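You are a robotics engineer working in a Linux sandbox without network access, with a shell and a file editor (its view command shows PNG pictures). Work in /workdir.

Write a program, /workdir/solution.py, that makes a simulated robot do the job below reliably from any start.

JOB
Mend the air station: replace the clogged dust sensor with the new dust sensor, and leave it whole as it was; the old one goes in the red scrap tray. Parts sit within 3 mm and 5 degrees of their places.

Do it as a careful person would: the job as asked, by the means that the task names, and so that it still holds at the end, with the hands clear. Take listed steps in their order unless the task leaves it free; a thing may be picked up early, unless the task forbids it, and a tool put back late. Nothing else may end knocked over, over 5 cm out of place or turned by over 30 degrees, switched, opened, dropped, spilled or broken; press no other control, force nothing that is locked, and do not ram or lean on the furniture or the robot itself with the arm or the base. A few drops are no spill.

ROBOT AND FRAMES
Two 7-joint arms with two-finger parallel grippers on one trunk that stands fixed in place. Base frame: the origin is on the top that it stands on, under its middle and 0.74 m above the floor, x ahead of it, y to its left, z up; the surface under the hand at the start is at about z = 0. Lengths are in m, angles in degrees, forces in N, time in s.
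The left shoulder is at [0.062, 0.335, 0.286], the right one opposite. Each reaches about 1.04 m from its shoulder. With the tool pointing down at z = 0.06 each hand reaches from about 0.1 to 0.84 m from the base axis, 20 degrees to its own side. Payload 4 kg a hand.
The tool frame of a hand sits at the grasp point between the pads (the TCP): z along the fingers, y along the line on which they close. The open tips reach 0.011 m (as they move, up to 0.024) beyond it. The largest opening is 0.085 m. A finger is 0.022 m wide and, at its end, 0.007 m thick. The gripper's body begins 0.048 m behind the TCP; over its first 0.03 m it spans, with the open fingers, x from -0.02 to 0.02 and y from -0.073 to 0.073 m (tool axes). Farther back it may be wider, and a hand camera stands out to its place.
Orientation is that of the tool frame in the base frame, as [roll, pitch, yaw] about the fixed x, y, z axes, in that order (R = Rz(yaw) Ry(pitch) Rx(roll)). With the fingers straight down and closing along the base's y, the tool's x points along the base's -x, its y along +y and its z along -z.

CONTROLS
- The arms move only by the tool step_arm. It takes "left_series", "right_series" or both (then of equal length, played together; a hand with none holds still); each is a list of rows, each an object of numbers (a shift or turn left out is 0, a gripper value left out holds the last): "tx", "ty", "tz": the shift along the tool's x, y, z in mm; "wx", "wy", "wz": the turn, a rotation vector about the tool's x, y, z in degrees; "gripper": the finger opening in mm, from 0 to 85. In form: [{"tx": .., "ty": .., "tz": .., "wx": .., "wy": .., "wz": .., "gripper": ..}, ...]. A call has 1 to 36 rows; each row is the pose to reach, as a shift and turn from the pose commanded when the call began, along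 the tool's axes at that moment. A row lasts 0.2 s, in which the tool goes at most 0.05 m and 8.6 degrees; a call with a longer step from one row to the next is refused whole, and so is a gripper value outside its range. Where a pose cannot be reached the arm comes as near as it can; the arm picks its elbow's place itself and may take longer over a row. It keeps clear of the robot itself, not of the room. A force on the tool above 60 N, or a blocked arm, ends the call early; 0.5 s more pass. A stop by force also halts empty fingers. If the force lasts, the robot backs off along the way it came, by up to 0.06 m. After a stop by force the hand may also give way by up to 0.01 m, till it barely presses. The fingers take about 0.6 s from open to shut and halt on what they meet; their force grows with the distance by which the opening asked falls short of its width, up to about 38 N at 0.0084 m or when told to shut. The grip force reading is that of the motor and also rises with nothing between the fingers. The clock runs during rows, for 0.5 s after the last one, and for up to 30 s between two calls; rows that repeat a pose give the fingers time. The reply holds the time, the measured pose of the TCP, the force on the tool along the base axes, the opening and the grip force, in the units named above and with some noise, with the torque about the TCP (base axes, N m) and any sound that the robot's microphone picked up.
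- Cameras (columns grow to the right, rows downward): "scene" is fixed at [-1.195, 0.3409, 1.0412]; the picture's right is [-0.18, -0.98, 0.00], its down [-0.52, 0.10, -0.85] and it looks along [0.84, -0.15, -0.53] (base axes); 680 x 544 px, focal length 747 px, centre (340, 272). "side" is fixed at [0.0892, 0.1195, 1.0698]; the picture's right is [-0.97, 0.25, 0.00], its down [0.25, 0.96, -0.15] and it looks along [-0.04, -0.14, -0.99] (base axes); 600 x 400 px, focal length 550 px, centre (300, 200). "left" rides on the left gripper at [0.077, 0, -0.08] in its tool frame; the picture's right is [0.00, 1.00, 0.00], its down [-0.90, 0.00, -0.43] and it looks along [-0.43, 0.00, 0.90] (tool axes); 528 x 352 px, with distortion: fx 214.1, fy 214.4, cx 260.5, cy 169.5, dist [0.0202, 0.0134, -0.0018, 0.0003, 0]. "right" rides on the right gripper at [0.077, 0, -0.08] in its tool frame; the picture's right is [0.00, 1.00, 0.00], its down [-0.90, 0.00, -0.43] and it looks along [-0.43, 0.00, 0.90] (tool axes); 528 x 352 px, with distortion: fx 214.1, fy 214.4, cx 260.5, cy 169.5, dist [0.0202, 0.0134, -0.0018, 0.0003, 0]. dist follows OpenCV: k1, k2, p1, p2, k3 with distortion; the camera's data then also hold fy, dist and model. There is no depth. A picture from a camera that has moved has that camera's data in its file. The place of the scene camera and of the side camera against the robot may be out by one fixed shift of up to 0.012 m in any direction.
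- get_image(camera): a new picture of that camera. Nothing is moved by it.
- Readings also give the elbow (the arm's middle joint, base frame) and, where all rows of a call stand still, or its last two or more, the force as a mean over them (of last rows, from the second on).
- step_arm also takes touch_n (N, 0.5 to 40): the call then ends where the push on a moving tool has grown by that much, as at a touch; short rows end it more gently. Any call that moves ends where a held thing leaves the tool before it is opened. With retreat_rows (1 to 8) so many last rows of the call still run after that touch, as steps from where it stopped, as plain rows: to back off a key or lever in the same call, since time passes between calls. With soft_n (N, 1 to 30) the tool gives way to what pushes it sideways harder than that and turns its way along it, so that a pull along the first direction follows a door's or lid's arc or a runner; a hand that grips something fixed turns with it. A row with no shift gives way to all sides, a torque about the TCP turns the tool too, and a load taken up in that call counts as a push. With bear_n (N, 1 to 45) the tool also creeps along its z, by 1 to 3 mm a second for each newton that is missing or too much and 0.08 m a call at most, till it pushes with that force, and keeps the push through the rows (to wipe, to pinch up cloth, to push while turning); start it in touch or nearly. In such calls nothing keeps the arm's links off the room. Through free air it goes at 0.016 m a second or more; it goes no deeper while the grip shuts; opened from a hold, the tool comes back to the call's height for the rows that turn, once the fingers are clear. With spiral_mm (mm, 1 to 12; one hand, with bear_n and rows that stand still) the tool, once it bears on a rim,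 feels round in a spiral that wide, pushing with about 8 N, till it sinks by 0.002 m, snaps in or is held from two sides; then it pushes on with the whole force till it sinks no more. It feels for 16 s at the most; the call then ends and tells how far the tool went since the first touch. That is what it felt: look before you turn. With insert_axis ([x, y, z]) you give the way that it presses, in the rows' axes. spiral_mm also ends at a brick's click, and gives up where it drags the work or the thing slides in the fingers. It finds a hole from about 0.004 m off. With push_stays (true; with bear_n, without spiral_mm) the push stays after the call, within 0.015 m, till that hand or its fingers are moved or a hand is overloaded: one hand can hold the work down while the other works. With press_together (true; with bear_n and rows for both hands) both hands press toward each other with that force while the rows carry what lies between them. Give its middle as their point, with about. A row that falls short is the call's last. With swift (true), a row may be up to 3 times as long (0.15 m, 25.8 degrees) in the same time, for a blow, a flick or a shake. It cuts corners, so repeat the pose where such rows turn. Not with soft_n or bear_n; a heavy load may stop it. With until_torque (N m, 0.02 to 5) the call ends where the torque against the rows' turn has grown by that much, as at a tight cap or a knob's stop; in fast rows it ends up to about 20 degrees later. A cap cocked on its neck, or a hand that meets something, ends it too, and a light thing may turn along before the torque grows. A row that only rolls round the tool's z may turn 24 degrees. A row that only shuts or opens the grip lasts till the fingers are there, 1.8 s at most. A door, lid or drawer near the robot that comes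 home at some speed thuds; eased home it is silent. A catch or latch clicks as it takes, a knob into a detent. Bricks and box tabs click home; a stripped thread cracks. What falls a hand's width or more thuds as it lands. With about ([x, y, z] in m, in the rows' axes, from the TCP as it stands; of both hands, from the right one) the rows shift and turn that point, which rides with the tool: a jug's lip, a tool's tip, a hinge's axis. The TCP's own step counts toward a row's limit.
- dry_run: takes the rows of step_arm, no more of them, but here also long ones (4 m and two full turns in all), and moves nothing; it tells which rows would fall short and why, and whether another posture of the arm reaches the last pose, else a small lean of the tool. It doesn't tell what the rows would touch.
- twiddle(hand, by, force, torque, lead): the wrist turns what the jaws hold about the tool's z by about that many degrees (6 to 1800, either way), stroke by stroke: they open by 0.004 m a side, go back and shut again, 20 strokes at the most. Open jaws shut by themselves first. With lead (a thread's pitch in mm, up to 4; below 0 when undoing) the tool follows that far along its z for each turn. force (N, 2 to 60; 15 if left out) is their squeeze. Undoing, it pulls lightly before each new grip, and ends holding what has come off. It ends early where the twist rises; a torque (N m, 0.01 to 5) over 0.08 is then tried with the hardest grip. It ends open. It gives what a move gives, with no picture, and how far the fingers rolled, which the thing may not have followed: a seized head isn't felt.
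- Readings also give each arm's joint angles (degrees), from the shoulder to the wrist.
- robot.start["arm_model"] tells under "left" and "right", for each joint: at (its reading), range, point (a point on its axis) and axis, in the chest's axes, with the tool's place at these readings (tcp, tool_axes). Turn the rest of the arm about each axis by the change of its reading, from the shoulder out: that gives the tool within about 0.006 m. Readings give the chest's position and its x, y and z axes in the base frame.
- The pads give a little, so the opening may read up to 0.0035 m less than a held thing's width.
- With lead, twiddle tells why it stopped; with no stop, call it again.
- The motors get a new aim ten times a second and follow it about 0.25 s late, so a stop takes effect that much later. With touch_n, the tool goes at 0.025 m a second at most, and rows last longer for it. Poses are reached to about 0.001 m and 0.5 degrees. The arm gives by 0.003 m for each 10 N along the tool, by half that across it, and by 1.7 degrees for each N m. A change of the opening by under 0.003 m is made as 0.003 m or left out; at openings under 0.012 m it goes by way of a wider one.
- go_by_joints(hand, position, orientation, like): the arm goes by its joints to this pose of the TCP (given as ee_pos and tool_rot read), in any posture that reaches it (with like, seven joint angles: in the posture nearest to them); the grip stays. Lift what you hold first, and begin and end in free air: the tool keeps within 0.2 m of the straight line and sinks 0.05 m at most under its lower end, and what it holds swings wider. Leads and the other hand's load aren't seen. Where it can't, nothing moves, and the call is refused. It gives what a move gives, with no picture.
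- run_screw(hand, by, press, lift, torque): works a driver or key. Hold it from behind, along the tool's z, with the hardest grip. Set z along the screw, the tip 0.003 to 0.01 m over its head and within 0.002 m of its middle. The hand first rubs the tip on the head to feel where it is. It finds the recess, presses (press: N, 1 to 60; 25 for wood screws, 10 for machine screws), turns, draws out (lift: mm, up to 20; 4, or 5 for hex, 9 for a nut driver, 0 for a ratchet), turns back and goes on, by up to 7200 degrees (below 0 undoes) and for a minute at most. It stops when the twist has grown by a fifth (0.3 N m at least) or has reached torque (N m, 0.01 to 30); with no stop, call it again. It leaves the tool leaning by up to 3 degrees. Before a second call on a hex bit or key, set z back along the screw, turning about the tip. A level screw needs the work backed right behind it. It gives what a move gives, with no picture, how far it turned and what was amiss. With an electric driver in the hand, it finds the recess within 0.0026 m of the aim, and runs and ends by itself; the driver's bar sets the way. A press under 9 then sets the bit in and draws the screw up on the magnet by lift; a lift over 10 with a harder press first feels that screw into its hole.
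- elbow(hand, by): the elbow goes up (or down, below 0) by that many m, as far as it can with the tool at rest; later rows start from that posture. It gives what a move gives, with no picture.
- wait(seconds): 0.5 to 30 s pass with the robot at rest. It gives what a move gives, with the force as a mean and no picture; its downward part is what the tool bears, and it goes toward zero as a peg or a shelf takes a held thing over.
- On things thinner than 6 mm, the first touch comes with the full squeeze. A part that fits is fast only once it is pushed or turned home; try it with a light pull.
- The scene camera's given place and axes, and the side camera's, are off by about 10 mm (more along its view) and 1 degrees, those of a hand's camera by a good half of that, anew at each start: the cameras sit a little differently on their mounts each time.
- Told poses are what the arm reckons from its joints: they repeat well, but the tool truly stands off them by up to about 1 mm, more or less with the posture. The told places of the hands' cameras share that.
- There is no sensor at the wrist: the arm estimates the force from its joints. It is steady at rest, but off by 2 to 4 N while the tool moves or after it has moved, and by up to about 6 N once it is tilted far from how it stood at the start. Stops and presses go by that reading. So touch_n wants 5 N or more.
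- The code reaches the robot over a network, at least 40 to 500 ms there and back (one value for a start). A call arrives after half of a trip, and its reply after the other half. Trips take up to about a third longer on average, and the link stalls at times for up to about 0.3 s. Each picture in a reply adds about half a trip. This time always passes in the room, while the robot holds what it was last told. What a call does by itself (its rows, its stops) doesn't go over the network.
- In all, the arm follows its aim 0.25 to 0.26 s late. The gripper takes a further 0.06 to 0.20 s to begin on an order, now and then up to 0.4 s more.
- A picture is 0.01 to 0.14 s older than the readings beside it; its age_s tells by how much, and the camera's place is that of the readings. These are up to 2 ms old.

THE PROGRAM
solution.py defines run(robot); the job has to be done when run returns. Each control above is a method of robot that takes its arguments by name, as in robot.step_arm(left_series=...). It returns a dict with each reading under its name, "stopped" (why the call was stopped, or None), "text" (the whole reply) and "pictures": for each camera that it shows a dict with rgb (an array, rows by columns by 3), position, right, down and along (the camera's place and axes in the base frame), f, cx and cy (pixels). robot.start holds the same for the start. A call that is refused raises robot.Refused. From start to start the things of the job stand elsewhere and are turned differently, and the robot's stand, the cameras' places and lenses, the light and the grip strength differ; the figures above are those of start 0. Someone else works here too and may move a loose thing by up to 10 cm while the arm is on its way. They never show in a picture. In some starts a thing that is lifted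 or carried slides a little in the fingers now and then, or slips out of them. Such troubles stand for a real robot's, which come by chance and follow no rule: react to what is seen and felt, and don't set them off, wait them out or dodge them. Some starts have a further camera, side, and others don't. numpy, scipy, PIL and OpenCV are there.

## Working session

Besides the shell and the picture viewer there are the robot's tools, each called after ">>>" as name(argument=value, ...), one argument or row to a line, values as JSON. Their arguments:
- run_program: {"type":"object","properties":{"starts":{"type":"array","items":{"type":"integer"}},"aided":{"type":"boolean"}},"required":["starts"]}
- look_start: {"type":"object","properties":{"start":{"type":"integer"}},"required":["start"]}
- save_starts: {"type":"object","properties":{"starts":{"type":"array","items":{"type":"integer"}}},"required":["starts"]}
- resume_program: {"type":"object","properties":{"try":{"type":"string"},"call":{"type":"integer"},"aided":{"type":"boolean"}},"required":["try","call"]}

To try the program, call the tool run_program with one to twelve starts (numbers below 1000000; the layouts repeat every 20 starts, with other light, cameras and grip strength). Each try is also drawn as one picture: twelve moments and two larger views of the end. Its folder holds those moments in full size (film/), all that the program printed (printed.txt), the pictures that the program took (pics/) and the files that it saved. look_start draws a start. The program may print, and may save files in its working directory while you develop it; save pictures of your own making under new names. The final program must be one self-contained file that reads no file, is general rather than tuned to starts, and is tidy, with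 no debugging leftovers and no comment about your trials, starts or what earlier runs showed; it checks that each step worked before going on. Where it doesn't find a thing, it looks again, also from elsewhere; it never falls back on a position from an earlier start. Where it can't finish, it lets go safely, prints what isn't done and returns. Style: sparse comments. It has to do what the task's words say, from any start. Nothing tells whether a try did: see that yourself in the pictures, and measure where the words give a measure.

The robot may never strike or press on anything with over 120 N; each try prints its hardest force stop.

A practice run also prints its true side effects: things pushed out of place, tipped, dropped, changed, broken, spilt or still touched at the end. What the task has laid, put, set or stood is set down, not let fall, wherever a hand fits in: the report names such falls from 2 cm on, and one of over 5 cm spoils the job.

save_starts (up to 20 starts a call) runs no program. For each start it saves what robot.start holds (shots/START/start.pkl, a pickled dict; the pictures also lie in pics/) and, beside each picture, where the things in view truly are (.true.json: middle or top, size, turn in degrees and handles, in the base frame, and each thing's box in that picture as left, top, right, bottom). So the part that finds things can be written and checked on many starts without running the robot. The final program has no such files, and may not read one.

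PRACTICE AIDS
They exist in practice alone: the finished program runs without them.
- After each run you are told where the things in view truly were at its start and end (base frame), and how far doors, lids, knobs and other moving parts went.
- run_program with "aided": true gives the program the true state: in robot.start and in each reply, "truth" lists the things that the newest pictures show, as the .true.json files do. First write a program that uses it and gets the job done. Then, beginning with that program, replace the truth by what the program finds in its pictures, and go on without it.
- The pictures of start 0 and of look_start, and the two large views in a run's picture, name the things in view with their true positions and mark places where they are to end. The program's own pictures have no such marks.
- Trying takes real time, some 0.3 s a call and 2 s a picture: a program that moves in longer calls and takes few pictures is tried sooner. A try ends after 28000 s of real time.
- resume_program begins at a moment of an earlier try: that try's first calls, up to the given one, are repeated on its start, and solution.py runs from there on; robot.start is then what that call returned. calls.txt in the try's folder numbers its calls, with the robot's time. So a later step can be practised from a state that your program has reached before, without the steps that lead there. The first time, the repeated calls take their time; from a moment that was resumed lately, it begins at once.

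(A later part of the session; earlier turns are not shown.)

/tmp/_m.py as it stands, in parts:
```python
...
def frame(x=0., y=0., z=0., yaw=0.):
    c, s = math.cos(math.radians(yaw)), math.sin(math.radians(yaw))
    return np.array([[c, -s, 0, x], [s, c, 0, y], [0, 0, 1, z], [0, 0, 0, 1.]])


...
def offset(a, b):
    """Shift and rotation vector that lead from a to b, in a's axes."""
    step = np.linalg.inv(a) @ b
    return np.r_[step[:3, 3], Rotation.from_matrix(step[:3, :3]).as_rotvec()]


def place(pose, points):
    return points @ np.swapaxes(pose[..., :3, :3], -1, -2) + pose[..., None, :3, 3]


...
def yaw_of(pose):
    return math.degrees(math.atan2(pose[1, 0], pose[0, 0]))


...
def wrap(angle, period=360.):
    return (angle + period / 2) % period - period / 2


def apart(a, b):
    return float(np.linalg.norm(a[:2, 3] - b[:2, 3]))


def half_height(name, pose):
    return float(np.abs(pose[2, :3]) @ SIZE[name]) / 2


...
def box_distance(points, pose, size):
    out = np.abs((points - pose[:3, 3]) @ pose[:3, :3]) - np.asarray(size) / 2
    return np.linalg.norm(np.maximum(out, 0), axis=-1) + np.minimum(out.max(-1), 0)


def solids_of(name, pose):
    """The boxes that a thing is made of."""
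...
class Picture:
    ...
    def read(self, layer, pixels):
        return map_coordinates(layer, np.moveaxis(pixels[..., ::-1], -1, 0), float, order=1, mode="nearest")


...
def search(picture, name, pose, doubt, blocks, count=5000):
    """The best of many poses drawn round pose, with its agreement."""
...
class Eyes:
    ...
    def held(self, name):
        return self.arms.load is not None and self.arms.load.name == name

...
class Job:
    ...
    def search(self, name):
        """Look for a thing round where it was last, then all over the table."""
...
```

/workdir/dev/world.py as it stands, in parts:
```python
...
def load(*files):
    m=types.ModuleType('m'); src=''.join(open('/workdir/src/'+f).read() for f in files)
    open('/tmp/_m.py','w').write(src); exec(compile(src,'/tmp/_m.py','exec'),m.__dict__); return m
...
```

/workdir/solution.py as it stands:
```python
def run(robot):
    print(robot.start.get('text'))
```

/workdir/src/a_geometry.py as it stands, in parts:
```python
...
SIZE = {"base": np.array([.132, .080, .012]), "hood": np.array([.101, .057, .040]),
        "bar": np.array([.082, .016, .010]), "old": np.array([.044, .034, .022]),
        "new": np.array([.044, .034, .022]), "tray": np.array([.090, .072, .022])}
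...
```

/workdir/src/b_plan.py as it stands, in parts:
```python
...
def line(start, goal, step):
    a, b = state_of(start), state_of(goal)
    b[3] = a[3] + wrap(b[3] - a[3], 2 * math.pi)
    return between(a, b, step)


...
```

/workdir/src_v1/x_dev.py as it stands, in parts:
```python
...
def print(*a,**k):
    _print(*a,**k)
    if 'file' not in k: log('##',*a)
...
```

```bash
cd /workdir && cat src/x_dev.py; cat build.sh final.sh; ls dev; ls runs | awk -F_ '{print $1}' | uniq -c | tr '\n' ';'; head -c 2500 runs/045_start31410/log.txt
```

```text
import pickle, time, traceback, sys
np.set_printoptions(suppress=True, linewidth=200, legacy='1.25')
def log(*a):
    with open('log.txt','a') as f: print(*a,file=f)
_print=print
def print(*a,**k):
    _print(*a,**k)
    if 'file' not in k: log('##',*a)
TN={'air station base':'base','air station hood':'hood','clamp bar':'bar','clogged dust sensor':'old','new dust sensor':'new','scrap tray':'tray'}
_call=Arms.call
def _traced(s,control,**kw):
    rep=_call(s,control,**kw)
    s.count=getattr(s,'count',0)+1; s.last=rep
    h=kw.get('hand') or kw.get('camera') or ('left' if 'left_series' in kw else 'right')
    with open('trace.txt','a') as f:
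        if control=='get_image': print(s.count,'image',h,file=f)
        else:
            rows=kw.get(h+'_series')
            extra=[l[:260] for l in rep['text'].split('\n') if not l.startswith(('left_','right_','time','chest')) and 'allow a turn' not in l]
            fr=sys._getframe(1); names=[]
            while fr and len(names)<5: names.append(fr.f_code.co_name); fr=fr.f_back
            print(s.count,rep.get('time'),'<'.join(n for n in names if n not in('follow','call')),h,rows and len(rows),rep[h+'_ee_pos'],rep[h+'_tool_rot'],'F',rep[h+'_wrist_force'],'op',rep[h+'_opening'],rep[h+'_gripper_force'],'oF',rep[OTHER[h]+'_wrist_force'],extra or '',file=f)
    return rep
Arms.call=_traced
_snap=Eyes.snap
def _snapped(s,hand):
    s.n=getattr(s,'n',0)+1
    pose,on,doubt,mount,missing=dict(s.room.pose),dict(s.on),s.doubt.copy(),dict(s.mount),set(s.missing)
    _snap(s,hand); rep=s.arms.last; L=s.arms.load; s.truth={}; s.notes=[]
    fr=sys._getframe(1); names=[]
    while fr and len(names)<4: names.append(fr.f_code.co_name); fr=fr.f_back
    s.tag='<'.join(n for n in names if n not in('look','_looked','see','_look_at_load'))
    for t in rep.get('truth') or []:
        if t['name'] in TN: s.truth[TN[t['name']]]=t
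    pickle.dump(dict(pic=rep['pictures'][hand],hand=hand,tag=s.tag,readings={k:v for k,v in s.arms.readings.items() if k!='pictures'},truth=rep.get('truth'),pose=pose,on=on,doubt=doubt,mount=mount,missing=missing,
        load=L and (L.hand,L.name,L.width,L.pose)),open('p%02d.pkl'%s.n,'wb'))
Eyes.snap=_snapped
_absorb=Eyes.absorb
def _absorbed(s,n,f):
    s.notes.append('%s s%.2f v%.2f c%.2f x%.0f'%(n,f.support,f.share,f.colour,s.surprise(n,f)[2])); _absorb(s,n,f)
Eyes.absorb=_absorbed
def _report(s,names,extra=''):
    o='  p%d c%d %s %s | '%(s.n,s.arms.count,s.hand[0],s.tag)+'; '.join(s.notes)
    for n in dict.fromkeys(names+([s.arms.load.name] if s.arms.load else [])):
        if n in s.truth:
            t=s.truth[n]; p=s.room.pose[n]; e=p[:3,3]-t['centre']+[0,0,.018*(n=='base')]
            o+=' |%s %s %.1f t%s'%(n,np.round(1000*e,1),wrap(yaw_of(p)-t['yaw'],180),t.get('tilt'))
    log(o,'u%.1f'%(1000*s.unsure(s.hand)),extra,s.missing or '')
_look=Eyes.look
def _looked(s,hand,wanted=()):
    c=s.changes; t=time.process_time(); r=_look(s,hand,wanted); t=time.process_time()-t
    _report(s,list(wanted)[:1],('CHANGE ' if s.changes!=c else '')+('%.1fs'%t if t>1 else '')); return r
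Eyes.look=_looked
_lal=Eyes.look_at_load
def _look_at_load(s): _lal(s); _report(s,[])
Eyes.look_at_load=_look_at_load
def run(robot):
    try: Job(robot).run()
    except Exception: traceback.print_exc(file=sys.stdout)
#!/bin/sh
cd /workdir/src; cat a_geometry.py b_plan.py c_vision.py c_z_eyes.py d_arms.py e_job.py x_dev.py "$@" > ../solution.py; python -m py_compile ../solution.py && rm -rf ../__pycache__
#!/bin/sh
cd /workdir/src; cat a_geometry.py b_plan.py c_vision.py c_z_eyes.py d_arms.py e_job.py | grep -v '^ *log(' > ../solution.py; python -m py_compile ../solution.py && rm -rf ../__pycache__
allmock.sh
allmock2.sh
barsheet.py
base.py
brief.py
c_vision_param.py
camstats.py
data.py
final_truth.py
ik.py
inject.py
inject2.py
inject3.py
kin.py
m2sum.py
mast.py
mock.py
mock2.py
mont.py
ortho.py
probe.py
replay.py
seq.py
sheet.py
t_bundle.py
t_chart.py
t_find.py
t_fit.py
t_open.py
why.py
world.py
      1 002;      1 003;      1 004;      1 005;      1 006;      1 007;      1 008;      1 009;      1 010;      1 011;      1 012;      1 013;      1 014;      2 015;      1 016;      4 017;      6 018;      2 019;      8 020;      1 021;     10 022;      6 023;      1 024;      3 025;      1 026;     11 027;     10 028;      6 029;      1 030;      8 031;      6 032;      9 033;     10 039;     10 040;      3 041;      1 042;      1 043;      1 044;     12 045;     10 046;     10 047;      1 048;      1 049;      1 050;      1 051;      1 052;      1 053;      1 054;  p1 c1 l survey<run |  u4.5  {'tray', 'old', 'hood', 'new', 'base', 'bar'}
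  p2 c2 r survey<run | hood s0.86 v0.61 c1.00 x2 u4.4 CHANGE  {'tray', 'new'}
   elbow left True 0.006
  p3 c13 l survey<run | hood s0.84 v1.00 c1.00 x9; new s0.97 v1.00 c0.74 x0; tray s1.00 v1.00 c1.00 x1 u3.6 CHANGE  
  p4 c24 r survey<run | hood s0.87 v0.93 c1.00 x5; new s1.00 v1.00 c0.74 x5; tray s1.00 v1.00 c1.00 x6 u2.5  
  p5 c31 r calibrate | hood s0.84 v1.00 c1.00 x1 u1.9  
  p6 c35 r calibrate | hood s1.00 v1.00 c1.00 x6 u1.7  
   elbow right True 0.008
  p7 c41 r calibrate | hood s1.00 v1.00 c1.00 x2 u1.2  
  p8 c47 r calibrate | hood s0.97 v1.00 c1.00 x1 u0.9  
  p9 c51 r reach | hood s1.00 v1.00 c1.00 x1 u0.9  
  p10 c53 r reach | hood s0.99 v1.00 c1.00 x1 u0.8  
open 3.2 right 0.068 [0.052 0.   ]
hold True -0.0003 -0.3
pull 0.0036 -1.1 9.8 False
  p11 c72 r look_at_load<put<advance | hood s0.94 v0.90 c0.90 x0 u0.8  
  p12 c75 r hover | hood s0.93 v0.90 c1.00 x2 u0.8  
  p13 c77 r hover | hood s0.93 v0.90 c0.96 x1 u0.8  
set down hood -0.0005
  p14 c82 r confirm<let_go | hood s0.99 v1.00 c1.00 x1 u0.7  
transfer bar None 1.0 ('right', 0.016, 0)
  p15 c86 r reach | base s1.00 v0.81 c0.76 x1 u0.7  
  p16 c88 r reach | base s0.89 v0.74 c0.83 x1 u0.7  
  p17 c94 r look_at_load<put<advance | bar s0.80 v1.00 c0.94 x0 u0.7  
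  p18 c96 r hover | bar s0.79 v1.00 c0.71 x2 u0.7  
  p19 c98 r hover | bar s0.79 v1.00 c0.74 x1 u0.7  
set down bar 0.0005
  p20 c103 r confirm<let_go | bar s1.00 v1.00 c1.00 x0 u0.7  
transfer old tray 0.2 ('right', 0.034, 0)
  p21 c106 r reach | base s0.95 v0.84 c0.77 x0 u0.7  
  p22 c108 r reach | base s0.94 v0.81 c0.90 x0 u0.6  
  p23 c114 r look_at_load<put<advance | old s0.60 v1.00 c0.63 x5 u0.6  
  p24 c117 r hover | old s0.85 v1.00 c0.89 x5; tray s1.00 v0.90 c0.88 x7 u0.6  
  p25 c119 r hover | old s0.88 v1.00 c0.87 x1 u0.6  
set down old 0.0036
  p26 c124 r confirm<let_go | tray s0.94 v0.86 c0.94 x4 u0.6  
confirm old 0.85 1.0 0.82 [ 1.1  0.4 -0.7 -0.5  1.5 -0.6]
transfer new base 0.1 ('right', 0.034, 0)
  p27 c128 r reach | new s1.00 v1.00 c1.00 x3 u0.6  
  p28 c130 r reach | new s1.00 v1.00 c0.82 x1 u0.6  
  p29 c137 r hover | new s0.96 v1.00 c0.87 x0; base s0.98 v0.81 c0.85 x1 u0.6  
  p30 c139 r hover | new s0.92 v1.00 c0.89 x0; base s0.89 v0.58 c0.92 x1 u0.6  
  p31 c143 r look_at_load<seat<put | new s0.90 v0.85 c0.81 x0 u0.6  
seat new 0 0 [-0.3 -0.   0.5] [ 0.1 -0.1  0.1] 0.1 -0.2 True
  p32 c146 r confirm<let_go | base s0.92 v0.80 c0.92 
```

```bash
cd /workdir && export OMP_NUM_THREADS=1 OPENBLAS_NUM_THREADS=1 && ./final.sh && md5sum solution.py && cat > /tmp/slides.py <<'E'
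import glob,pickle,sys,numpy as np,os
sys.path.insert(0,'/workdir')
import solution as S
np.set_printoptions(suppress=True,precision=1,linewidth=200)
n=0;tot=0
for d in sorted(glob.glob('/workdir/runs/0[234]*')):
    fs=sorted(glob.glob(d+'/p*.pkl'),key=lambda f:int(os.path.basename(f)[1:-4]))
    prev=None
    for f in fs:
        try: p=pickle.load(open(f,'rb'))
        except Exception as e: continue
        L=p.get('load')
        if L and prev and prev[0] and prev[0][:2]==L[:2]:
            a,b=prev[0][3],L[3]
            tool=prev[1]
            def low(x):
                w=tool@x; return w[2,3]-S.half_height(L[1],w)
            dz=low(b)-low(a)
            st=S.offset(a,b); tot+=1
            if np.linalg.norm(st[:3])>.003 or np.linalg.norm(st[3:])>.06:
                print(os.path.basename(d),os.path.basename(f),L[1],prev[2][:20],1000*st[:3],np.degrees(st[3:]),'bottom %.1f'%(1000*dz)); n+=1
        if L:
            r=p['readings']; h=L[0]
            T=S.frame(*r[h+'_ee_pos']); T[:3,:3]=S.Rotation.from_euler('xyz',r[h+'_tool_rot'],degrees=True).as_matrix()
        prev=(L,T if L else None,p['tag'])
print(n,tot)
E
python /tmp/slides.py; rm -rf __pycache__
```

```text
c6eb7f4d99a6edade325565db02c39d9  solution.py
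020_start100 p62.pkl new hover [-0.3 -6.2 -0.1] [ 1.4 -0.1 -0.1] bottom -4.4
020_start111 p21.pkl old hover [ 0.6 -0.1 -3.9] [-0.  -1.2 -0. ] bottom -4.4
022_start200 p46.pkl hood hover [-0.9 -0.1 -6.1] [ 0.  -0.1 -0. ] bottom -6.2
022_start201 p41.pkl hood hover [-0.6  0.1  3.2] [-0.1 -2.9  0. ] bottom 1.0
022_start214 p10.pkl hood hover [-0.9 -0.1 -4.3] [-0.   0.2 -0.1] bottom -4.4
022_start214 p20.pkl old hover [ 0.7  0.  -6.7] [-0.   2.  -0.1] bottom -7.4
023_start312 p20.pkl old hover [-1.4  0.1 -3. ] [ 0.  1. -0.] bottom -3.3
023_start312 p115.pkl hood hover [ 3.1 -0.1  3.7] [ 0.   2.8 -0.1] bottom -3.8
023_start319 p40.pkl bar hover [-3.   3.1 -0.1] [-0.1 -0.2  4.4] bottom -0.2
023_start319 p51.pkl hood hover [-3.3 -0.3  3.5] [ 0.1 -4.3 -0.1] bottom -7.3
023_start319 p79.pkl hood hover [ 0.4 -0.1  3. ] [-0.  -0.1  0.1] bottom -0.5
025_start306 p24.pkl old hover [0.9 0.4 0.2] [-0.   0.1 -3.6] bottom -0.1
025_start312 p23.pkl new hover [ 0.7  0.  -9.8] [-0.   1.3  0. ] bottom -10.3
025_start312 p41.pkl hood hover [-2.9  0.3  3.4] [-0.1 -1.2 -0. ] bottom -3.3
025_start312 p88.pkl hood hover [-0.4 -0.   0. ] [-0.  -5.2  0. ] bottom 3.6
025_start312 p93.pkl hood hover [-3.2  0.3  1.8] [-0.1 -4.4  0.1] bottom -4.6
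025_start312 p108.pkl hood hover [-2.3  0.1  5.5] [ 0.  -0.7 -0. ] bottom -2.5
025_start319 p32.pkl bar hover [-1.5 -0.9  0.1] [-0.2  0.2 -3.8] bottom 1.2
027_start404 p24.pkl new hover [ 0.7 -0.1 -3.8] [-0.1 -0.4 -0.1] bottom -3.9
027_start413 p37.pkl hood hover [ 0.3 -0.  -5.5] [-0.1 -0.4 -0. ] bottom -5.9
027_start418 p45.pkl hood hover [-0.4 -0.  -4.6] [ 0.  -0.1 -0.1] bottom -4.5
028_start503 p41.pkl hood hover [ 0.3 -0.2 -5.5] [-0.2  0.1 -0. ] bottom -5.7
028_start503 p46.pkl hood hover [ 0.  -0.1 -6.6] [-0.1  0.3 -0. ] bottom -6.9
028_start506 p29.pkl new hover [-0.4  0.1 -3. ] [ 0.1  0.5 -0. ] bottom -3.2
028_start506 p51.pkl hood hover [-0.7 -0.  -4.2] [-0.1  0.2 -0. ] bottom -4.2
028_start510 p50.pkl hood hover [ 0.1 -0.1 -5.7] [-0.   0.2  0.1] bottom -5.9
028_start510 p55.pkl hood hover [ 1.3  0.2 -6.1] [ 0.2 -3.3  0.1] bottom -8.7
028_start510 p60.pkl hood hover [ 1.  -0.  -4.4] [0.1 0.2 0.2] bottom -4.5
028_start514 p63.pkl hood hover [ 0.3 -0.1 -7. ] [-0.   0.2 -0. ] bottom -7.0
029_start319 p42.pkl bar hover [-4.4 -0.9  0.2] [-0.2  0.1  2.1] bottom 0.8
029_start605 p29.pkl new hover [-0.5  0.1 -4.9] [0.  1.1 0. ] bottom -5.2
029_start605 p62.pkl hood hover [-0.9 -3.2 -0.6] [ 0.7 -0.  -0.6] bottom -2.5
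029_start607 p83.pkl hood hover [-2.8 -1.6  0. ] [-0.  -0.  -0.1] bottom -0.3
029_start607 p94.pkl hood hover [-1.  -6.3 -0. ] [ 0.1  0.  -1.4] bottom -4.4
029_start617 p45.pkl old hover [-0.  -0.1 -6.6] [-0.1 -1.7  0. ] bottom -7.2
029_start617 p81.pkl hood hover [ 0.8 -0.1 -4.5] [-0.   0.1  0. ] bottom -4.4
031_start702 p19.pkl bar hover [0.5 0.  3.2] [ 0.   7.7 -0.2] bottom -2.3
031_start702 p24.pkl old hover [-1.   0.3 -5. ] [0.2 1.6 0. ] bottom -5.5
032_start808 p11.pkl hood hover [-0.9  0.1 -5.8] [ 0.2  6.2 -0.1] bottom -11.0
032_start812 p12.pkl hood hover [ 0.1  0.2 -6.5] [ 0.4 -1.   0.1] bottom -7.6
033_start805 p38.pkl bar look_at_load<seat<pu [3.2 0.  1.4] [0.  2.3 0. ] bottom -0.2
033_start805 p39.pkl bar seat [-3.   0.  -1.1] [ 0.  -2.1  0. ] bottom 0.5
033_start805 p44.pkl hood hover [ 1.1  0.  -7.1] [ 0. -0.  0.] bottom -7.1
033_start813 p31.pkl new hover [-0.7  0.  -3.7] [ 0.1 -0.8  0.1] bottom -3.9
033_start814 p11.pkl hood hover [-0.3 -0.  -5.7] [ 0.  -0.3  0.1] bottom -6.0
033_start815 p36.pkl bar look_at_load<seat<pu [3.7 0.1 1.4] [ 0.1  2.1 -0. ] bottom -0.1
033_start815 p37.pkl bar seat [-3.1 -0.1 -0.9] [-0.  -2.2  0. ] bottom 0.3
039_start2042 p29.pkl new hover [ 0.3  0.  -3.7] [-0.1 -1.1 -0.1] bottom -4.2
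039_start2061 p10.pkl hood look_at_load<put<adv [ 0.5 -0.  -5.5] [-0.1 -5.8 -0.1] bottom -10.6
039_start2061 p11.pkl hood hover [-0.7  0.  -6.4] [-0.1 -6.7 -0.1] bottom -12.0
039_start2061 p44.pkl hood hover [-0.   0.2 -5.8] [ 0.1 -0.1  0. ] bottom -6.0
039_start810 p10.pkl hood look_at_load<put<adv [-0.6 -0.1 -5.9] [ 0.   6.  -0.1] bottom -11.0
039_start810 p11.pkl hood hover [ 0.2 -0.1 -5.2] [-0.   5.7 -0.1] bottom -9.6
039_start810 p23.pkl old hover [ 0.4 -0.  -3.7] [-0.  -1.6 -0. ] bottom -4.2
041_start31400 p35.pkl new hover [ 0.1 -0.6 -7.2] [ 0.  -0.1  0.1] bottom -7.3
041_start31400 p40.pkl new hover [-0.1  0.  -3.2] [ 0.   1.4 -0. ] bottom -3.5
041_start31401 p36.pkl new hover [ 0.  -0.1 -3.8] [-0.1  3.2 -0.1] bottom -5.0
045_start31410 p25.pkl old hover [-3.  -0.2 -2.3] [-0.2  1.9 -0.1] bottom -3.0
045_start31413 p13.pkl hood hover [ 0.3  0.  -3.7] [ 0. -0.  0.] bottom -3.7
045_start31413 p43.pkl new hover [ 0.5 -0.1 -3. ] [-0.1  0.7 -0. ] bottom -3.3
045_start31413 p55.pkl hood hover [ 0.2 -0.  -6.6] [-0.1 -0.5 -0. ] bottom -7.1
045_start31414 p33.pkl new hover [-0.2  0.1 -4.3] [0.1 1.5 0. ] bottom -4.9
045_start31421 p42.pkl hood hover [-0.  -0.1 -3.8] [-0.   0.5  0.1] bottom -3.9
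63 1166
```

```bash
cd /workdir && cat dev/mock.py; echo ------; cat dev/mock2.py; echo -----; cat dev/allmock2.sh dev/m2sum.py; cat /tmp/sub.py
```

```text
import sys,time; sys.path.insert(0,'/workdir/dev')
from world import *
from scipy.spatial.transform import Rotation as Rot
class Mock:
    class Refused(Exception): pass
    def __init__(s,M,layout,seed=None):
        s.M=M; r,s.env,d=room_of(M,layout); s.room=r; s.P=dict(r.pose)
        if seed is not None:
            g=np.random.default_rng(seed)
            for _ in range(500):
                Q={n:M.frame(*g.uniform(-.05,.05,2))@s.P[n]@M.frame(yaw=g.uniform(-180,180) if n!='base' else g.uniform(-25,25)) for n in ('base','new','tray')}
                ok=True
                for n,p in Q.items():
                    pts=M.place(p,M.load_spheres(n,np.eye(4))[:,:3])
                    ok&=M.trunk_distance('left',pts).min()>.025 and M.trunk_distance('right',pts).min()>.025 and M.box_distance(pts,*s.env['panel']).min()>.03 and p[0,3]>.05
                    for m,q in Q.items():
                        if m!=n: ok&=M.box_distance(pts,q,M.SIZE[m]).min()>.025
                if ok: s.P.update(Q); break
        for n in ('hood','bar','old'): s.P[n]=s.P['base']@M.frame(z=M.SEAT[n])
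        s.T={}; s.w={h:.085 for h in M.HANDS}; s.held=None; s.t=0; s.gap=np.ones(3); s.calls=0; s.popped=False; s.self=1
        for h in M.HANDS:
            s.T[h]=M.frame(*d[h+'_ee_pos']); s.T[h][:3,:3]=Rot.from_euler('xyz',d[h+'_tool_rot'],degrees=True).as_matrix()
        s.start=s.reply(); s.top=0
        for h in M.HANDS: s.start[h+'_elbow']=d[h+'_elbow']
    def reply(s,stopped=None,heard=None,f=0):
        M=s.M; r=dict(stopped=stopped,heard=heard,time=s.t); s.calls+=1
        for h in M.HANDS:
            q,e,_=M.posture(h,s.T[h][None])
            r.update({h+'_ee_pos':s.T[h][:3,3].tolist(),h+'_tool_rot':Rot.from_matrix(s.T[h][:3,:3]).as_euler('xyz',degrees=True).tolist(),h+'_opening':s.w[h],h+'_elbow':e[0].tolist(),h+'_joint angles':q[0].tolist(),h+'_wrist_force':[0,0,f]})
        return r
    def go_by_joints(s,hand,position,orientation,like):
        T=s.M.frame(*position); T[:3,:3]=Rot.from_euler('xyz',orientation,degrees=True).as_matrix(); s.T[hand]=T; s.t+=2
        s.note(hand,T); return s.reply()
    def where(s):
        fr=sys._getframe(2); n=[]
        while fr: n.append(fr.f_code.co_name); fr=fr.f_back
        return '<'.join(x for x in n if x not in('step_arm','go_by_joints','call','follow','travel','go','run','<module>','advance','watch_from'))
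    def note(s,h,T):
        g=envgap(s.M,s.env,h,[T],s.w[h]); s.why=getattr(s,'why',{})
        for i in range(3):
            if g[i]<s.gap[i]: s.gap[i]=g[i]; s.why[i]=(h,s.where(),np.round(T[:3,3],2).tolist())
    def elbow(s,hand,by): return s.reply()
    def wait(s,seconds): return s.reply()
    def step_arm(s,touch_n=None,**kw):
        M=s.M; h=[k for k in kw if k.endswith('_series')][0][:-7]; rows=kw[h+'_series']; T0=s.T[h]; assert 1<=len(rows)<=36
        heard=None; s.t+=.5
        for r in rows:
            T=T0@M.motion(np.r_[[r.get(k,0)/1000 for k in('tx','ty','tz')],np.radians([r.get(k,0) for k in('wx','wy','wz')])])
            d=M.offset(s.T[h],T); s.t+=.2
            if np.linalg.norm(d[:3])>.05 or np.linalg.norm(d[3:])>np.radians(8.6): raise s.Refused('step %s'%d)
            if 'gripper' in r:
                g=r['gripper']/1000
                if s.held and s.held[0]==h and g>s.w[h]: s.held=None
                if g<.005 and T[2,3]<.09 and not s.held:
                    c=[(np.linalg.norm(s.P[n][:3,3]-(T@[0,0,.015,1])[:3])-(.02 if n=='hood' else 0),n) for n in ('hood','bar','old','new')]
                    if min(c)[0]<.03:
                        n=min(c)[1]; s.held=(h,n,np.linalg.inv(T)@s.P[n]); g=float(np.abs(s.held[2][1,:3])@M.SIZE[n])
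                s.w[h]=g
            if s.held and s.held[0]==h:
                n=s.held[1]; p=T@s.held[2]; floor=M.SIZE[n][2]/2
                if M.apart(p,s.P['base'])<.01: floor=M.SEAT[n]+.006
                if M.apart(p,s.P['tray'])<.03: floor+=.004
                if n=='hood' and not s.popped and p[2,3]>floor+.003: s.popped=True; heard='pop'
                if p[2,3]<floor-1e-4:
                    s.T[h]=M.raised(T,floor-p[2,3]); s.P[n]=s.T[h]@s.held[2]
                    if touch_n: return s.reply('touch',f=7)
                    if n=='hood': heard='snap'
                    continue
                s.P[n]=p
                if p[2,3]-M.SIZE[n][2]/2>s.top: s.top=p[2,3]-M.SIZE[n][2]/2; s.topwhy=(n,s.where())
            else:
                tips=M.place(T,(lambda a:a[(a[:,3]==0)&(a[:,2]>a[:,2].max()-1e-6),:3])(M.hand_spheres(s.w[h]))); low=tips[:,2].min()
                if M.apart(T,s.P['base'])<.1 and low<.012 and M.box_distance(tips,s.P['base'],M.SIZE['base']).min()<0:
                    s.T[h]=M.raised(T,.012-low)
                    if touch_n: return s.reply('touch',f=7)
                    continue
            s.T[h]=T
            if s.t>4: s.note(h,T)
        return s.reply(heard=heard)
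EYES='''
def log(*a):
    if VERB: print(*a)
VERB=False
class Eyes(Eyes):
    n=0
    def snap(s,hand): s.n+=1; s.hand=hand
    def unsure(s,hand):
        s.u=getattr(s,'u',{}); s.u[hand]=s.u.get(hand,0)+1; return .002 if s.u[hand]<4 else 0
    def chart_table(s):
        if s.n<6: s.room.note_table(s.arms.robot.room.bare,s.arms.robot.room.covered)
    def check_load(s): s.load_seen=True
    def check(s,name,closely):
        P=s.arms.robot.P
        if name in s.unseen: s.room.visited.append(tuple(P[name][:2,3]))
        for n in s.group(name): s.room.pose[n]=P[n].copy(); s.missing.discard(n); s.unseen.discard(n)
        return True
    def confirm(s,hand,name): s.look(hand,[name])
'''
if __name__=='__main__':
    import traceback
    M=load('a_geometry.py','b_plan.py','c_vision.py','c_z_eyes.py','d_arms.py','e_job.py'); exec(EYES,M.__dict__)
    args=[a for a in sys.argv[1:] if a!='-v']; M.VERB='-v' in sys.argv
    for a in args:
        L,*seed=a.split(':'); R=Mock(M,int(L),int(seed[0]) if seed else None); t=time.time(); err=''
        J=M.Job(R)
        try: J.run()
        except M.Trouble as e:
            err=str(e)+' @'+'/'.join(f.name for f in traceback.extract_tb(e.__traceback__)[2:])
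        print(a,'cpu %.0f'%(time.time()-t),'t %.0f'%R.t,'calls',R.calls,'pics',J.eyes.n,'env',R.gap,'top %.3f'%R.top,err,[R.why[i] for i in range(3) if R.gap[i]<.02],R.topwhy if R.top>.065 else '',flush=True)
------
"""Layouts with the new sensor (or tray) moved by up to 10 cm; notes wall gap, reach beyond bounds, gap between arms."""
import sys,os; sys.path.insert(0,'/workdir/dev')
from mock import *
SRC=os.environ.get('SRC','src')
class Mock2(Mock):
    def __init__(s,M,layout,seed):
        super().__init__(M,layout); s.beyond=(-1,); s.arm=(1,); s.J=None
        g=np.random.default_rng(1000*layout+seed)
        for n in (['new'] if seed%3 else ['new','tray']) if seed else []:
            for _ in range(500):
                a=g.uniform(0,2*np.pi); d=g.uniform(.05,.1); p=M.frame(d*np.cos(a),d*np.sin(a))@s.P[n]@M.frame(yaw=g.uniform(-40,40))
                pts=M.place(p,M.load_spheres(n,np.eye(4))[:,:3])
                ok=M.trunk_distance('left',pts).min()>.025 and M.trunk_distance('right',pts).min()>.025 and M.box_distance(pts,*s.env['panel']).min()>.03 and p[0,3]>.0
                for m in ('base','new','tray'):
                    if m!=n: ok&=M.box_distance(pts,s.P[m],M.SIZE[m]).min()>.025
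                if ok: s.P[n]=p; break
    def note(s,h,T):
        super().note(h,T); M=s.M
        def sph(h,T):
            c,r,_=M.arm_spheres(h,T[None],M.hand_spheres(s.w[h]),M.posture(h,T[None])[1]); return c[0],r
        c,r=sph(h,T); room=s.J.room
        b=room.beyond(c[None],r)[0] if hasattr(room,"beyond") else ((c[:,:2]@room.BEARINGS.T-room.bounds()).max(-1)+r).max()
        if b>s.beyond[0] and len(room.visited)>1: s.beyond=(round(float(b),3),h,s.where().replace('note<',''))
        a=M.arms_gap(c,r,*sph(M.OTHER[h],s.T[M.OTHER[h]])).min()
        if a<s.arm[0]: s.arm=(round(float(a),3),h,s.where().replace('note<',''))
if __name__=='__main__':
    import io,contextlib
    M=load(*['../'+SRC+'/'+f for f in ('a_geometry.py','b_plan.py','c_vision.py','c_z_eyes.py','d_arms.py','e_job.py')]); exec(EYES,M.__dict__)
    args=[a for a in sys.argv[1:] if a!='-v']; M.VERB='-v' in sys.argv
    for a in args:
        L,seed=a.split(':'); R=Mock2(M,int(L),int(seed)); t=time.time(); J=R.J=M.Job(R); out=io.StringIO()
        with contextlib.redirect_stdout(sys.stdout if M.VERB else out): J.run()
        o=out.getvalue().replace('The air station is mended.\n','OK').replace('\n',' ').replace('Trouble: ','')[-200:]
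        print(a,'cpu %.0f'%(time.time()-t),'t %.0f'%R.t,'env',R.gap,'beyond',R.beyond if R.beyond[0]>.035 else R.beyond[0],'arm',R.arm if R.arm[0]<.008 else R.arm[0],[R.why[i] for i in range(3) if R.gap[i]<.01] or '',o,flush=True)
-----
#!/bin/sh
# usage: allmock2.sh outfile seeds...
export OMP_NUM_THREADS=1 OPENBLAS_NUM_THREADS=1; out=$1; shift; cd /workdir
A=""; B=""
for s in "$@"; do for l in 0 2 4 6 8 10 12 14 16 18; do A="$A $l:$s"; B="$B $((l+1)):$s"; done; done
python dev/mock2.py $A > $out.a 2>&1 & python dev/mock2.py $B > $out.b 2>&1; wait; cat $out.a $out.b | sort -t: -k1,1n -k2,2n > $out
import sys,re
rows=open(sys.argv[1]).read().strip().split('\n')
import numpy as np
cpu=[int(re.search(r'cpu (\d+)',r)[1]) for r in rows if 'cpu' in r]; t=[int(re.search(r' t (\d+)',r)[1]) for r in rows if 'cpu' in r]
print(len(rows),'cpu',np.mean(cpu),max(cpu),'t',np.mean(t),max(t))
for r in rows:
    m=re.search(r'env \[(.*?)\]',r)
    if not m: print(r); continue
    e=[float(x) for x in m[1].split()]
    b=float(re.search(r'beyond \(?([-\d.]+)',r)[1]); a=float(re.search(r'arm \(?([-\d.]+)',r)[1])
    if min(e)<.008 or b>.046 or a<.0025 or not r.endswith(' OK') or re.search(r'\. OK',r): print(r[:330])
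def sub(p,*pairs):
    p='/workdir/src/'+p; s=open(p).read()
    for a,b in pairs:
        assert s.count(a)==1,(a,s.count(a)); s=s.replace(a,b)
    open(p,'w').write(s)
```

```bash
cd /workdir && rm -rf src_v2 && cp -r src src_v2 && python - <<'E'
p='dev/mock2.py'; s=open(p).read()
s=s.replace("""        super().note(h,T); M=s.M
""","""        super().note(h,T); M=s.M; s.headroom(h,T)
""")
s=s.replace("""    def note(s,h,T):""","""    def headroom(s,h,T):
        M=s.M; last=getattr(s,'lastT',None); s.lastT=(h,T)
        if not(s.held and s.held[0]==h and last and last[0]==h) or M.apart(T,last[1])<.002 and abs(M.wrap(M.yaw_of(T)-M.yaw_of(last[1])))<1: return
        n=s.held[1]; z=M.SIZE[n]
        g=np.array([(x,y,-z[2]/2) for x in np.linspace(-z[0]/2,z[0]/2,int(z[0]/.004)) for y in np.linspace(-z[1]/2,z[1]/2,int(z[1]/.004))])
        for U in M.line(last[1],T,.004):
            pts=M.place(U@s.held[2],g); s.high.append(pts[:,2].min())
            for m,p in s.P.items():
                if m!=n:
                    for q,size in M.solids_of(m,p):
                        over=M.box_distance(pts,q,size+[0,0,1])<.003
                        if over.any():
                            hr=pts[over,2].min()-q[2,3]-size[2]/2
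                            if hr<s.hr.get(n,(1,))[0]: s.hr[n]=(round(float(hr),4),m)
    def note(s,h,T):""",1)
s=s.replace("s.arm=(1,); s.J=None","s.arm=(1,); s.J=None; s.hr={}; s.high=[]")
s=s.replace("""or '',o,flush=True)""","""or '','HR',s_hr(R),'H %.3f %.3f'%(np.mean(R.high or [0]),np.max(R.high or [0])),o,flush=True)""")
s=s.replace("if __name__","def s_hr(R): return ' '.join('%s=%.1f/%s'%(n,1000*v[0],v[1]) for n,v in sorted(R.hr.items()))\nif __name__")
open(p,'w').write(s)
p='dev/m2sum.py'; s=open(p).read()
s+="""
for n in ('hood','bar','old','new'):
    v=sorted((float(m[1]),m[2],r.split()[0]) for r in rows for m in [re.search(n+r'=([-\\d.]+)/(\\w+)',r)] if m)
    print(n,'headroom median',v[len(v)//2][0],'least',v[:6])
H=np.array([[float(x) for x in re.search(r' H ([\\d.]+) ([\\d.]+)',r).groups()] for r in rows if ' H ' in r]); print('carry height mean',H[:,0].mean().round(4),'max',np.sort(H[:,1])[[len(H)//2,-3,-2,-1]])
"""
open(p,'w').write(s)
E
SRC=src_v2 sh dev/allmock2.sh /tmp/o_v2 0 1 2; python dev/m2sum.py /tmp/o_v2
```

```text
60 cpu 13.65 20 t 268.18333333333334 325
1:0 cpu 11 t 272 env [0.024 0.135 0.1  ] beyond (0.061, 'left', 'overlook<survey') arm 0.019  HR bar=10.6/base hood=7.7/base new=11.1/base old=10.3/base H 0.053 0.061 OK
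1:1 cpu 13 t 313 env [0.024 0.12  0.1  ] beyond (0.061, 'left', 'overlook<survey') arm 0.019  HR bar=10.6/base hood=7.7/base new=11.7/base old=10.3/base H 0.054 0.061 OK
1:2 cpu 9 t 270 env [0.024 0.135 0.1  ] beyond (0.061, 'left', 'overlook<survey') arm 0.019  HR bar=10.6/base hood=7.7/base new=10.6/base old=10.3/base H 0.054 0.061 OK
11:0 cpu 12 t 239 env [0.046 0.1   0.181] beyond (0.053, 'right', 'overlook<survey') arm 0.016  HR bar=9.2/base hood=9.4/base new=9.4/base old=11.8/base H 0.054 0.061 OK
11:1 cpu 11 t 241 env [0.009 0.1   0.181] beyond (0.053, 'right', 'overlook<survey') arm 0.016 [('right', 'note<feel<reach<transfer', [0.34, 0.02, 0.03])] HR bar=10.6/base hood=9.2/base new=10.4/base old=11.8/base H 0.055 0.061 OK
11:2 cpu 12 t 226 env [0.057 0.1   0.181] beyond (0.053, 'right', 'overlook<survey') arm 0.016  HR bar=9.5/base hood=9.0/base new=10.6/base old=11.8/base H 0.056 0.061 OK
12:0 cpu 12 t 252 env [0.021 0.133 0.13 ] beyond (0.056, 'left', 'overlook<survey') arm 0.009  HR bar=10.6/base hood=9.1/base new=9.7/base old=21.0/tray H 0.054 0.063 OK
12:1 cpu 12 t 240 env [0.021 0.053 0.106] beyond (0.056, 'left', 'overlook<survey') arm 0.009  HR bar=10.6/base hood=9.6/base new=11.2/base old=21.0/tray H 0.053 0.061 OK
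12:2 cpu 13 t 252 env [0.021 0.053 0.076] beyond (0.056, 'left', 'overlook<survey') arm 0.009  HR bar=10.6/base hood=10.2/base new=11.6/base old=21.0/tray H 0.053 0.061 OK
14:0 cpu 15 t 240 env [0.054 0.208 0.137] beyond (0.053, 'right', 'overlook<survey') arm 0.019  HR bar=9.3/base hood=9.0/base new=11.7/base old=11.9/base H 0.055 0.061 OK
14:1 cpu 13 t 256 env [0.054 0.208 0.137] beyond (0.051, 'right', 'overlook<survey') arm 0.019  HR bar=11.0/base hood=9.0/base new=11.1/base old=11.9/base H 0.055 0.061 OK
14:2 cpu 14 t 244 env [0.054 0.208 0.137] beyond (0.053, 'right', 'overlook<survey') arm 0.019  HR bar=10.4/base hood=10.3/base new=9.0/base old=11.9/base H 0.055 0.061 OK
15:0 cpu 13 t 262 env [0.032 0.131 0.14 ] beyond (0.054, 'left', 'overlook<survey') arm 0.019  HR bar=10.6/base hood=10.7/base new=10.8/base old=10.1/base H 0.054 0.063 OK
15:1 cpu 12 t 319 env [0.032 0.102 0.13 ] beyond (0.054, 'left', 'overlook<survey') arm 0.019  HR bar=10.6/base hood=10.7/base new=6.8/base old=10.1/base H 0.054 0.063 OK
15:2 cpu 14 t 284 env [0.032 0.131 0.14 ] beyond (0.054, 'left', 'overlook<survey') arm 0.019  HR bar=10.6/base hood=10.7/base new=10.6/base old=10.1/base H 0.053 0.063 OK
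16:0 cpu 14 t 239 env [0.004 0.121 0.107] beyond 0.007 arm 0.016 [('left', 'note<feel<reach<transfer', [0.41, 0.05, 0.04])] HR bar=10.4/base hood=11.6/base new=9.8/base old=10.8/base H 0.053 0.061 OK
17:0 cpu 13 t 281 env [0.039 0.082 0.137] beyond (0.055, 'left', 'overlook<survey') arm 0.018  HR bar=9.7/base hood=9.2/base new=10.5/base old=21.0/tray H 0.055 0.061 OK
17:1 cpu 10 t 280 env [0.039 0.082 0.094] beyond (0.055, 'left', 'overlook<survey') arm 0.016  HR bar=11.8/base hood=10.0/base new=8.6/base old=21.0/tray H 0.053 0.061 OK
17:2 cpu 11 t 266 env [0.039 0.082 0.133] beyond (0.055, 'left', 'overlook<survey') arm 0.018  HR bar=9.4/base hood=9.6/base new=7.5/base old=21.0/tray H 0.053 0.061 OK
19:0 cpu 13 t 243 env [0.024 0.132 0.124] beyond (0.053, 'left', 'overlook<survey') arm (0.003, 'left', 'feel<open_station')  HR bar=10.5/base hood=10.0/base new=11.8/base old=21.0/tray H 0.052 0.061 OK
19:1 cpu 10 t 242 env [0.024 0.132 0.124] beyond (0.053, 'left', 'overlook<survey') arm (0.003, 'left', 'feel<open_station')  HR bar=10.4/base hood=10.0/base new=10.6/base old=21.0/tray H 0.052 0.061 OK
19:2 cpu 13 t 243 env [0.024 0.132 0.124] beyond (0.053, 'left', 'overlook<survey') arm (0.003, 'left', 'feel<open_station')  HR bar=10.5/base hood=10.0/base new=8.8/base old=21.0/tray H 0.052 0.061 OK
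hood headroom median 10.0 least [(7.3, 'base', '18:0'), (7.3, 'base', '18:1'), (7.4, 'base', '10:1'), (7.4, 'base', '10:2'), (7.6, 'base', '13:2'), (7.7, 'base', '16:1')]
bar headroom median 10.6 least [(8.4, 'base', '2:1'), (8.8, 'base', '7:2'), (9.2, 'base', '11:0'), (9.3, 'base', '14:0'), (9.3, 'base', '7:0'), (9.4, 'base', '17:2')]
old headroom median 10.9 least [(8.2, 'base', '10:0'), (9.1, 'base', '18:0'), (9.1, 'base', '18:1'), (9.1, 'base', '18:2'), (9.4, 'base', '7:0'), (9.4, 'base', '7:1')]
new headroom median 10.8 least [(6.8, 'base', '15:1'), (7.5, 'base', '17:2'), (8.6, 'base', '17:1'), (8.8, 'base', '19:2'), (9.0, 'base', '14:2'), (9.4, 'base', '11:0')]
carry height mean 0.0536 max [0.061 0.063 0.063 0.071]
```

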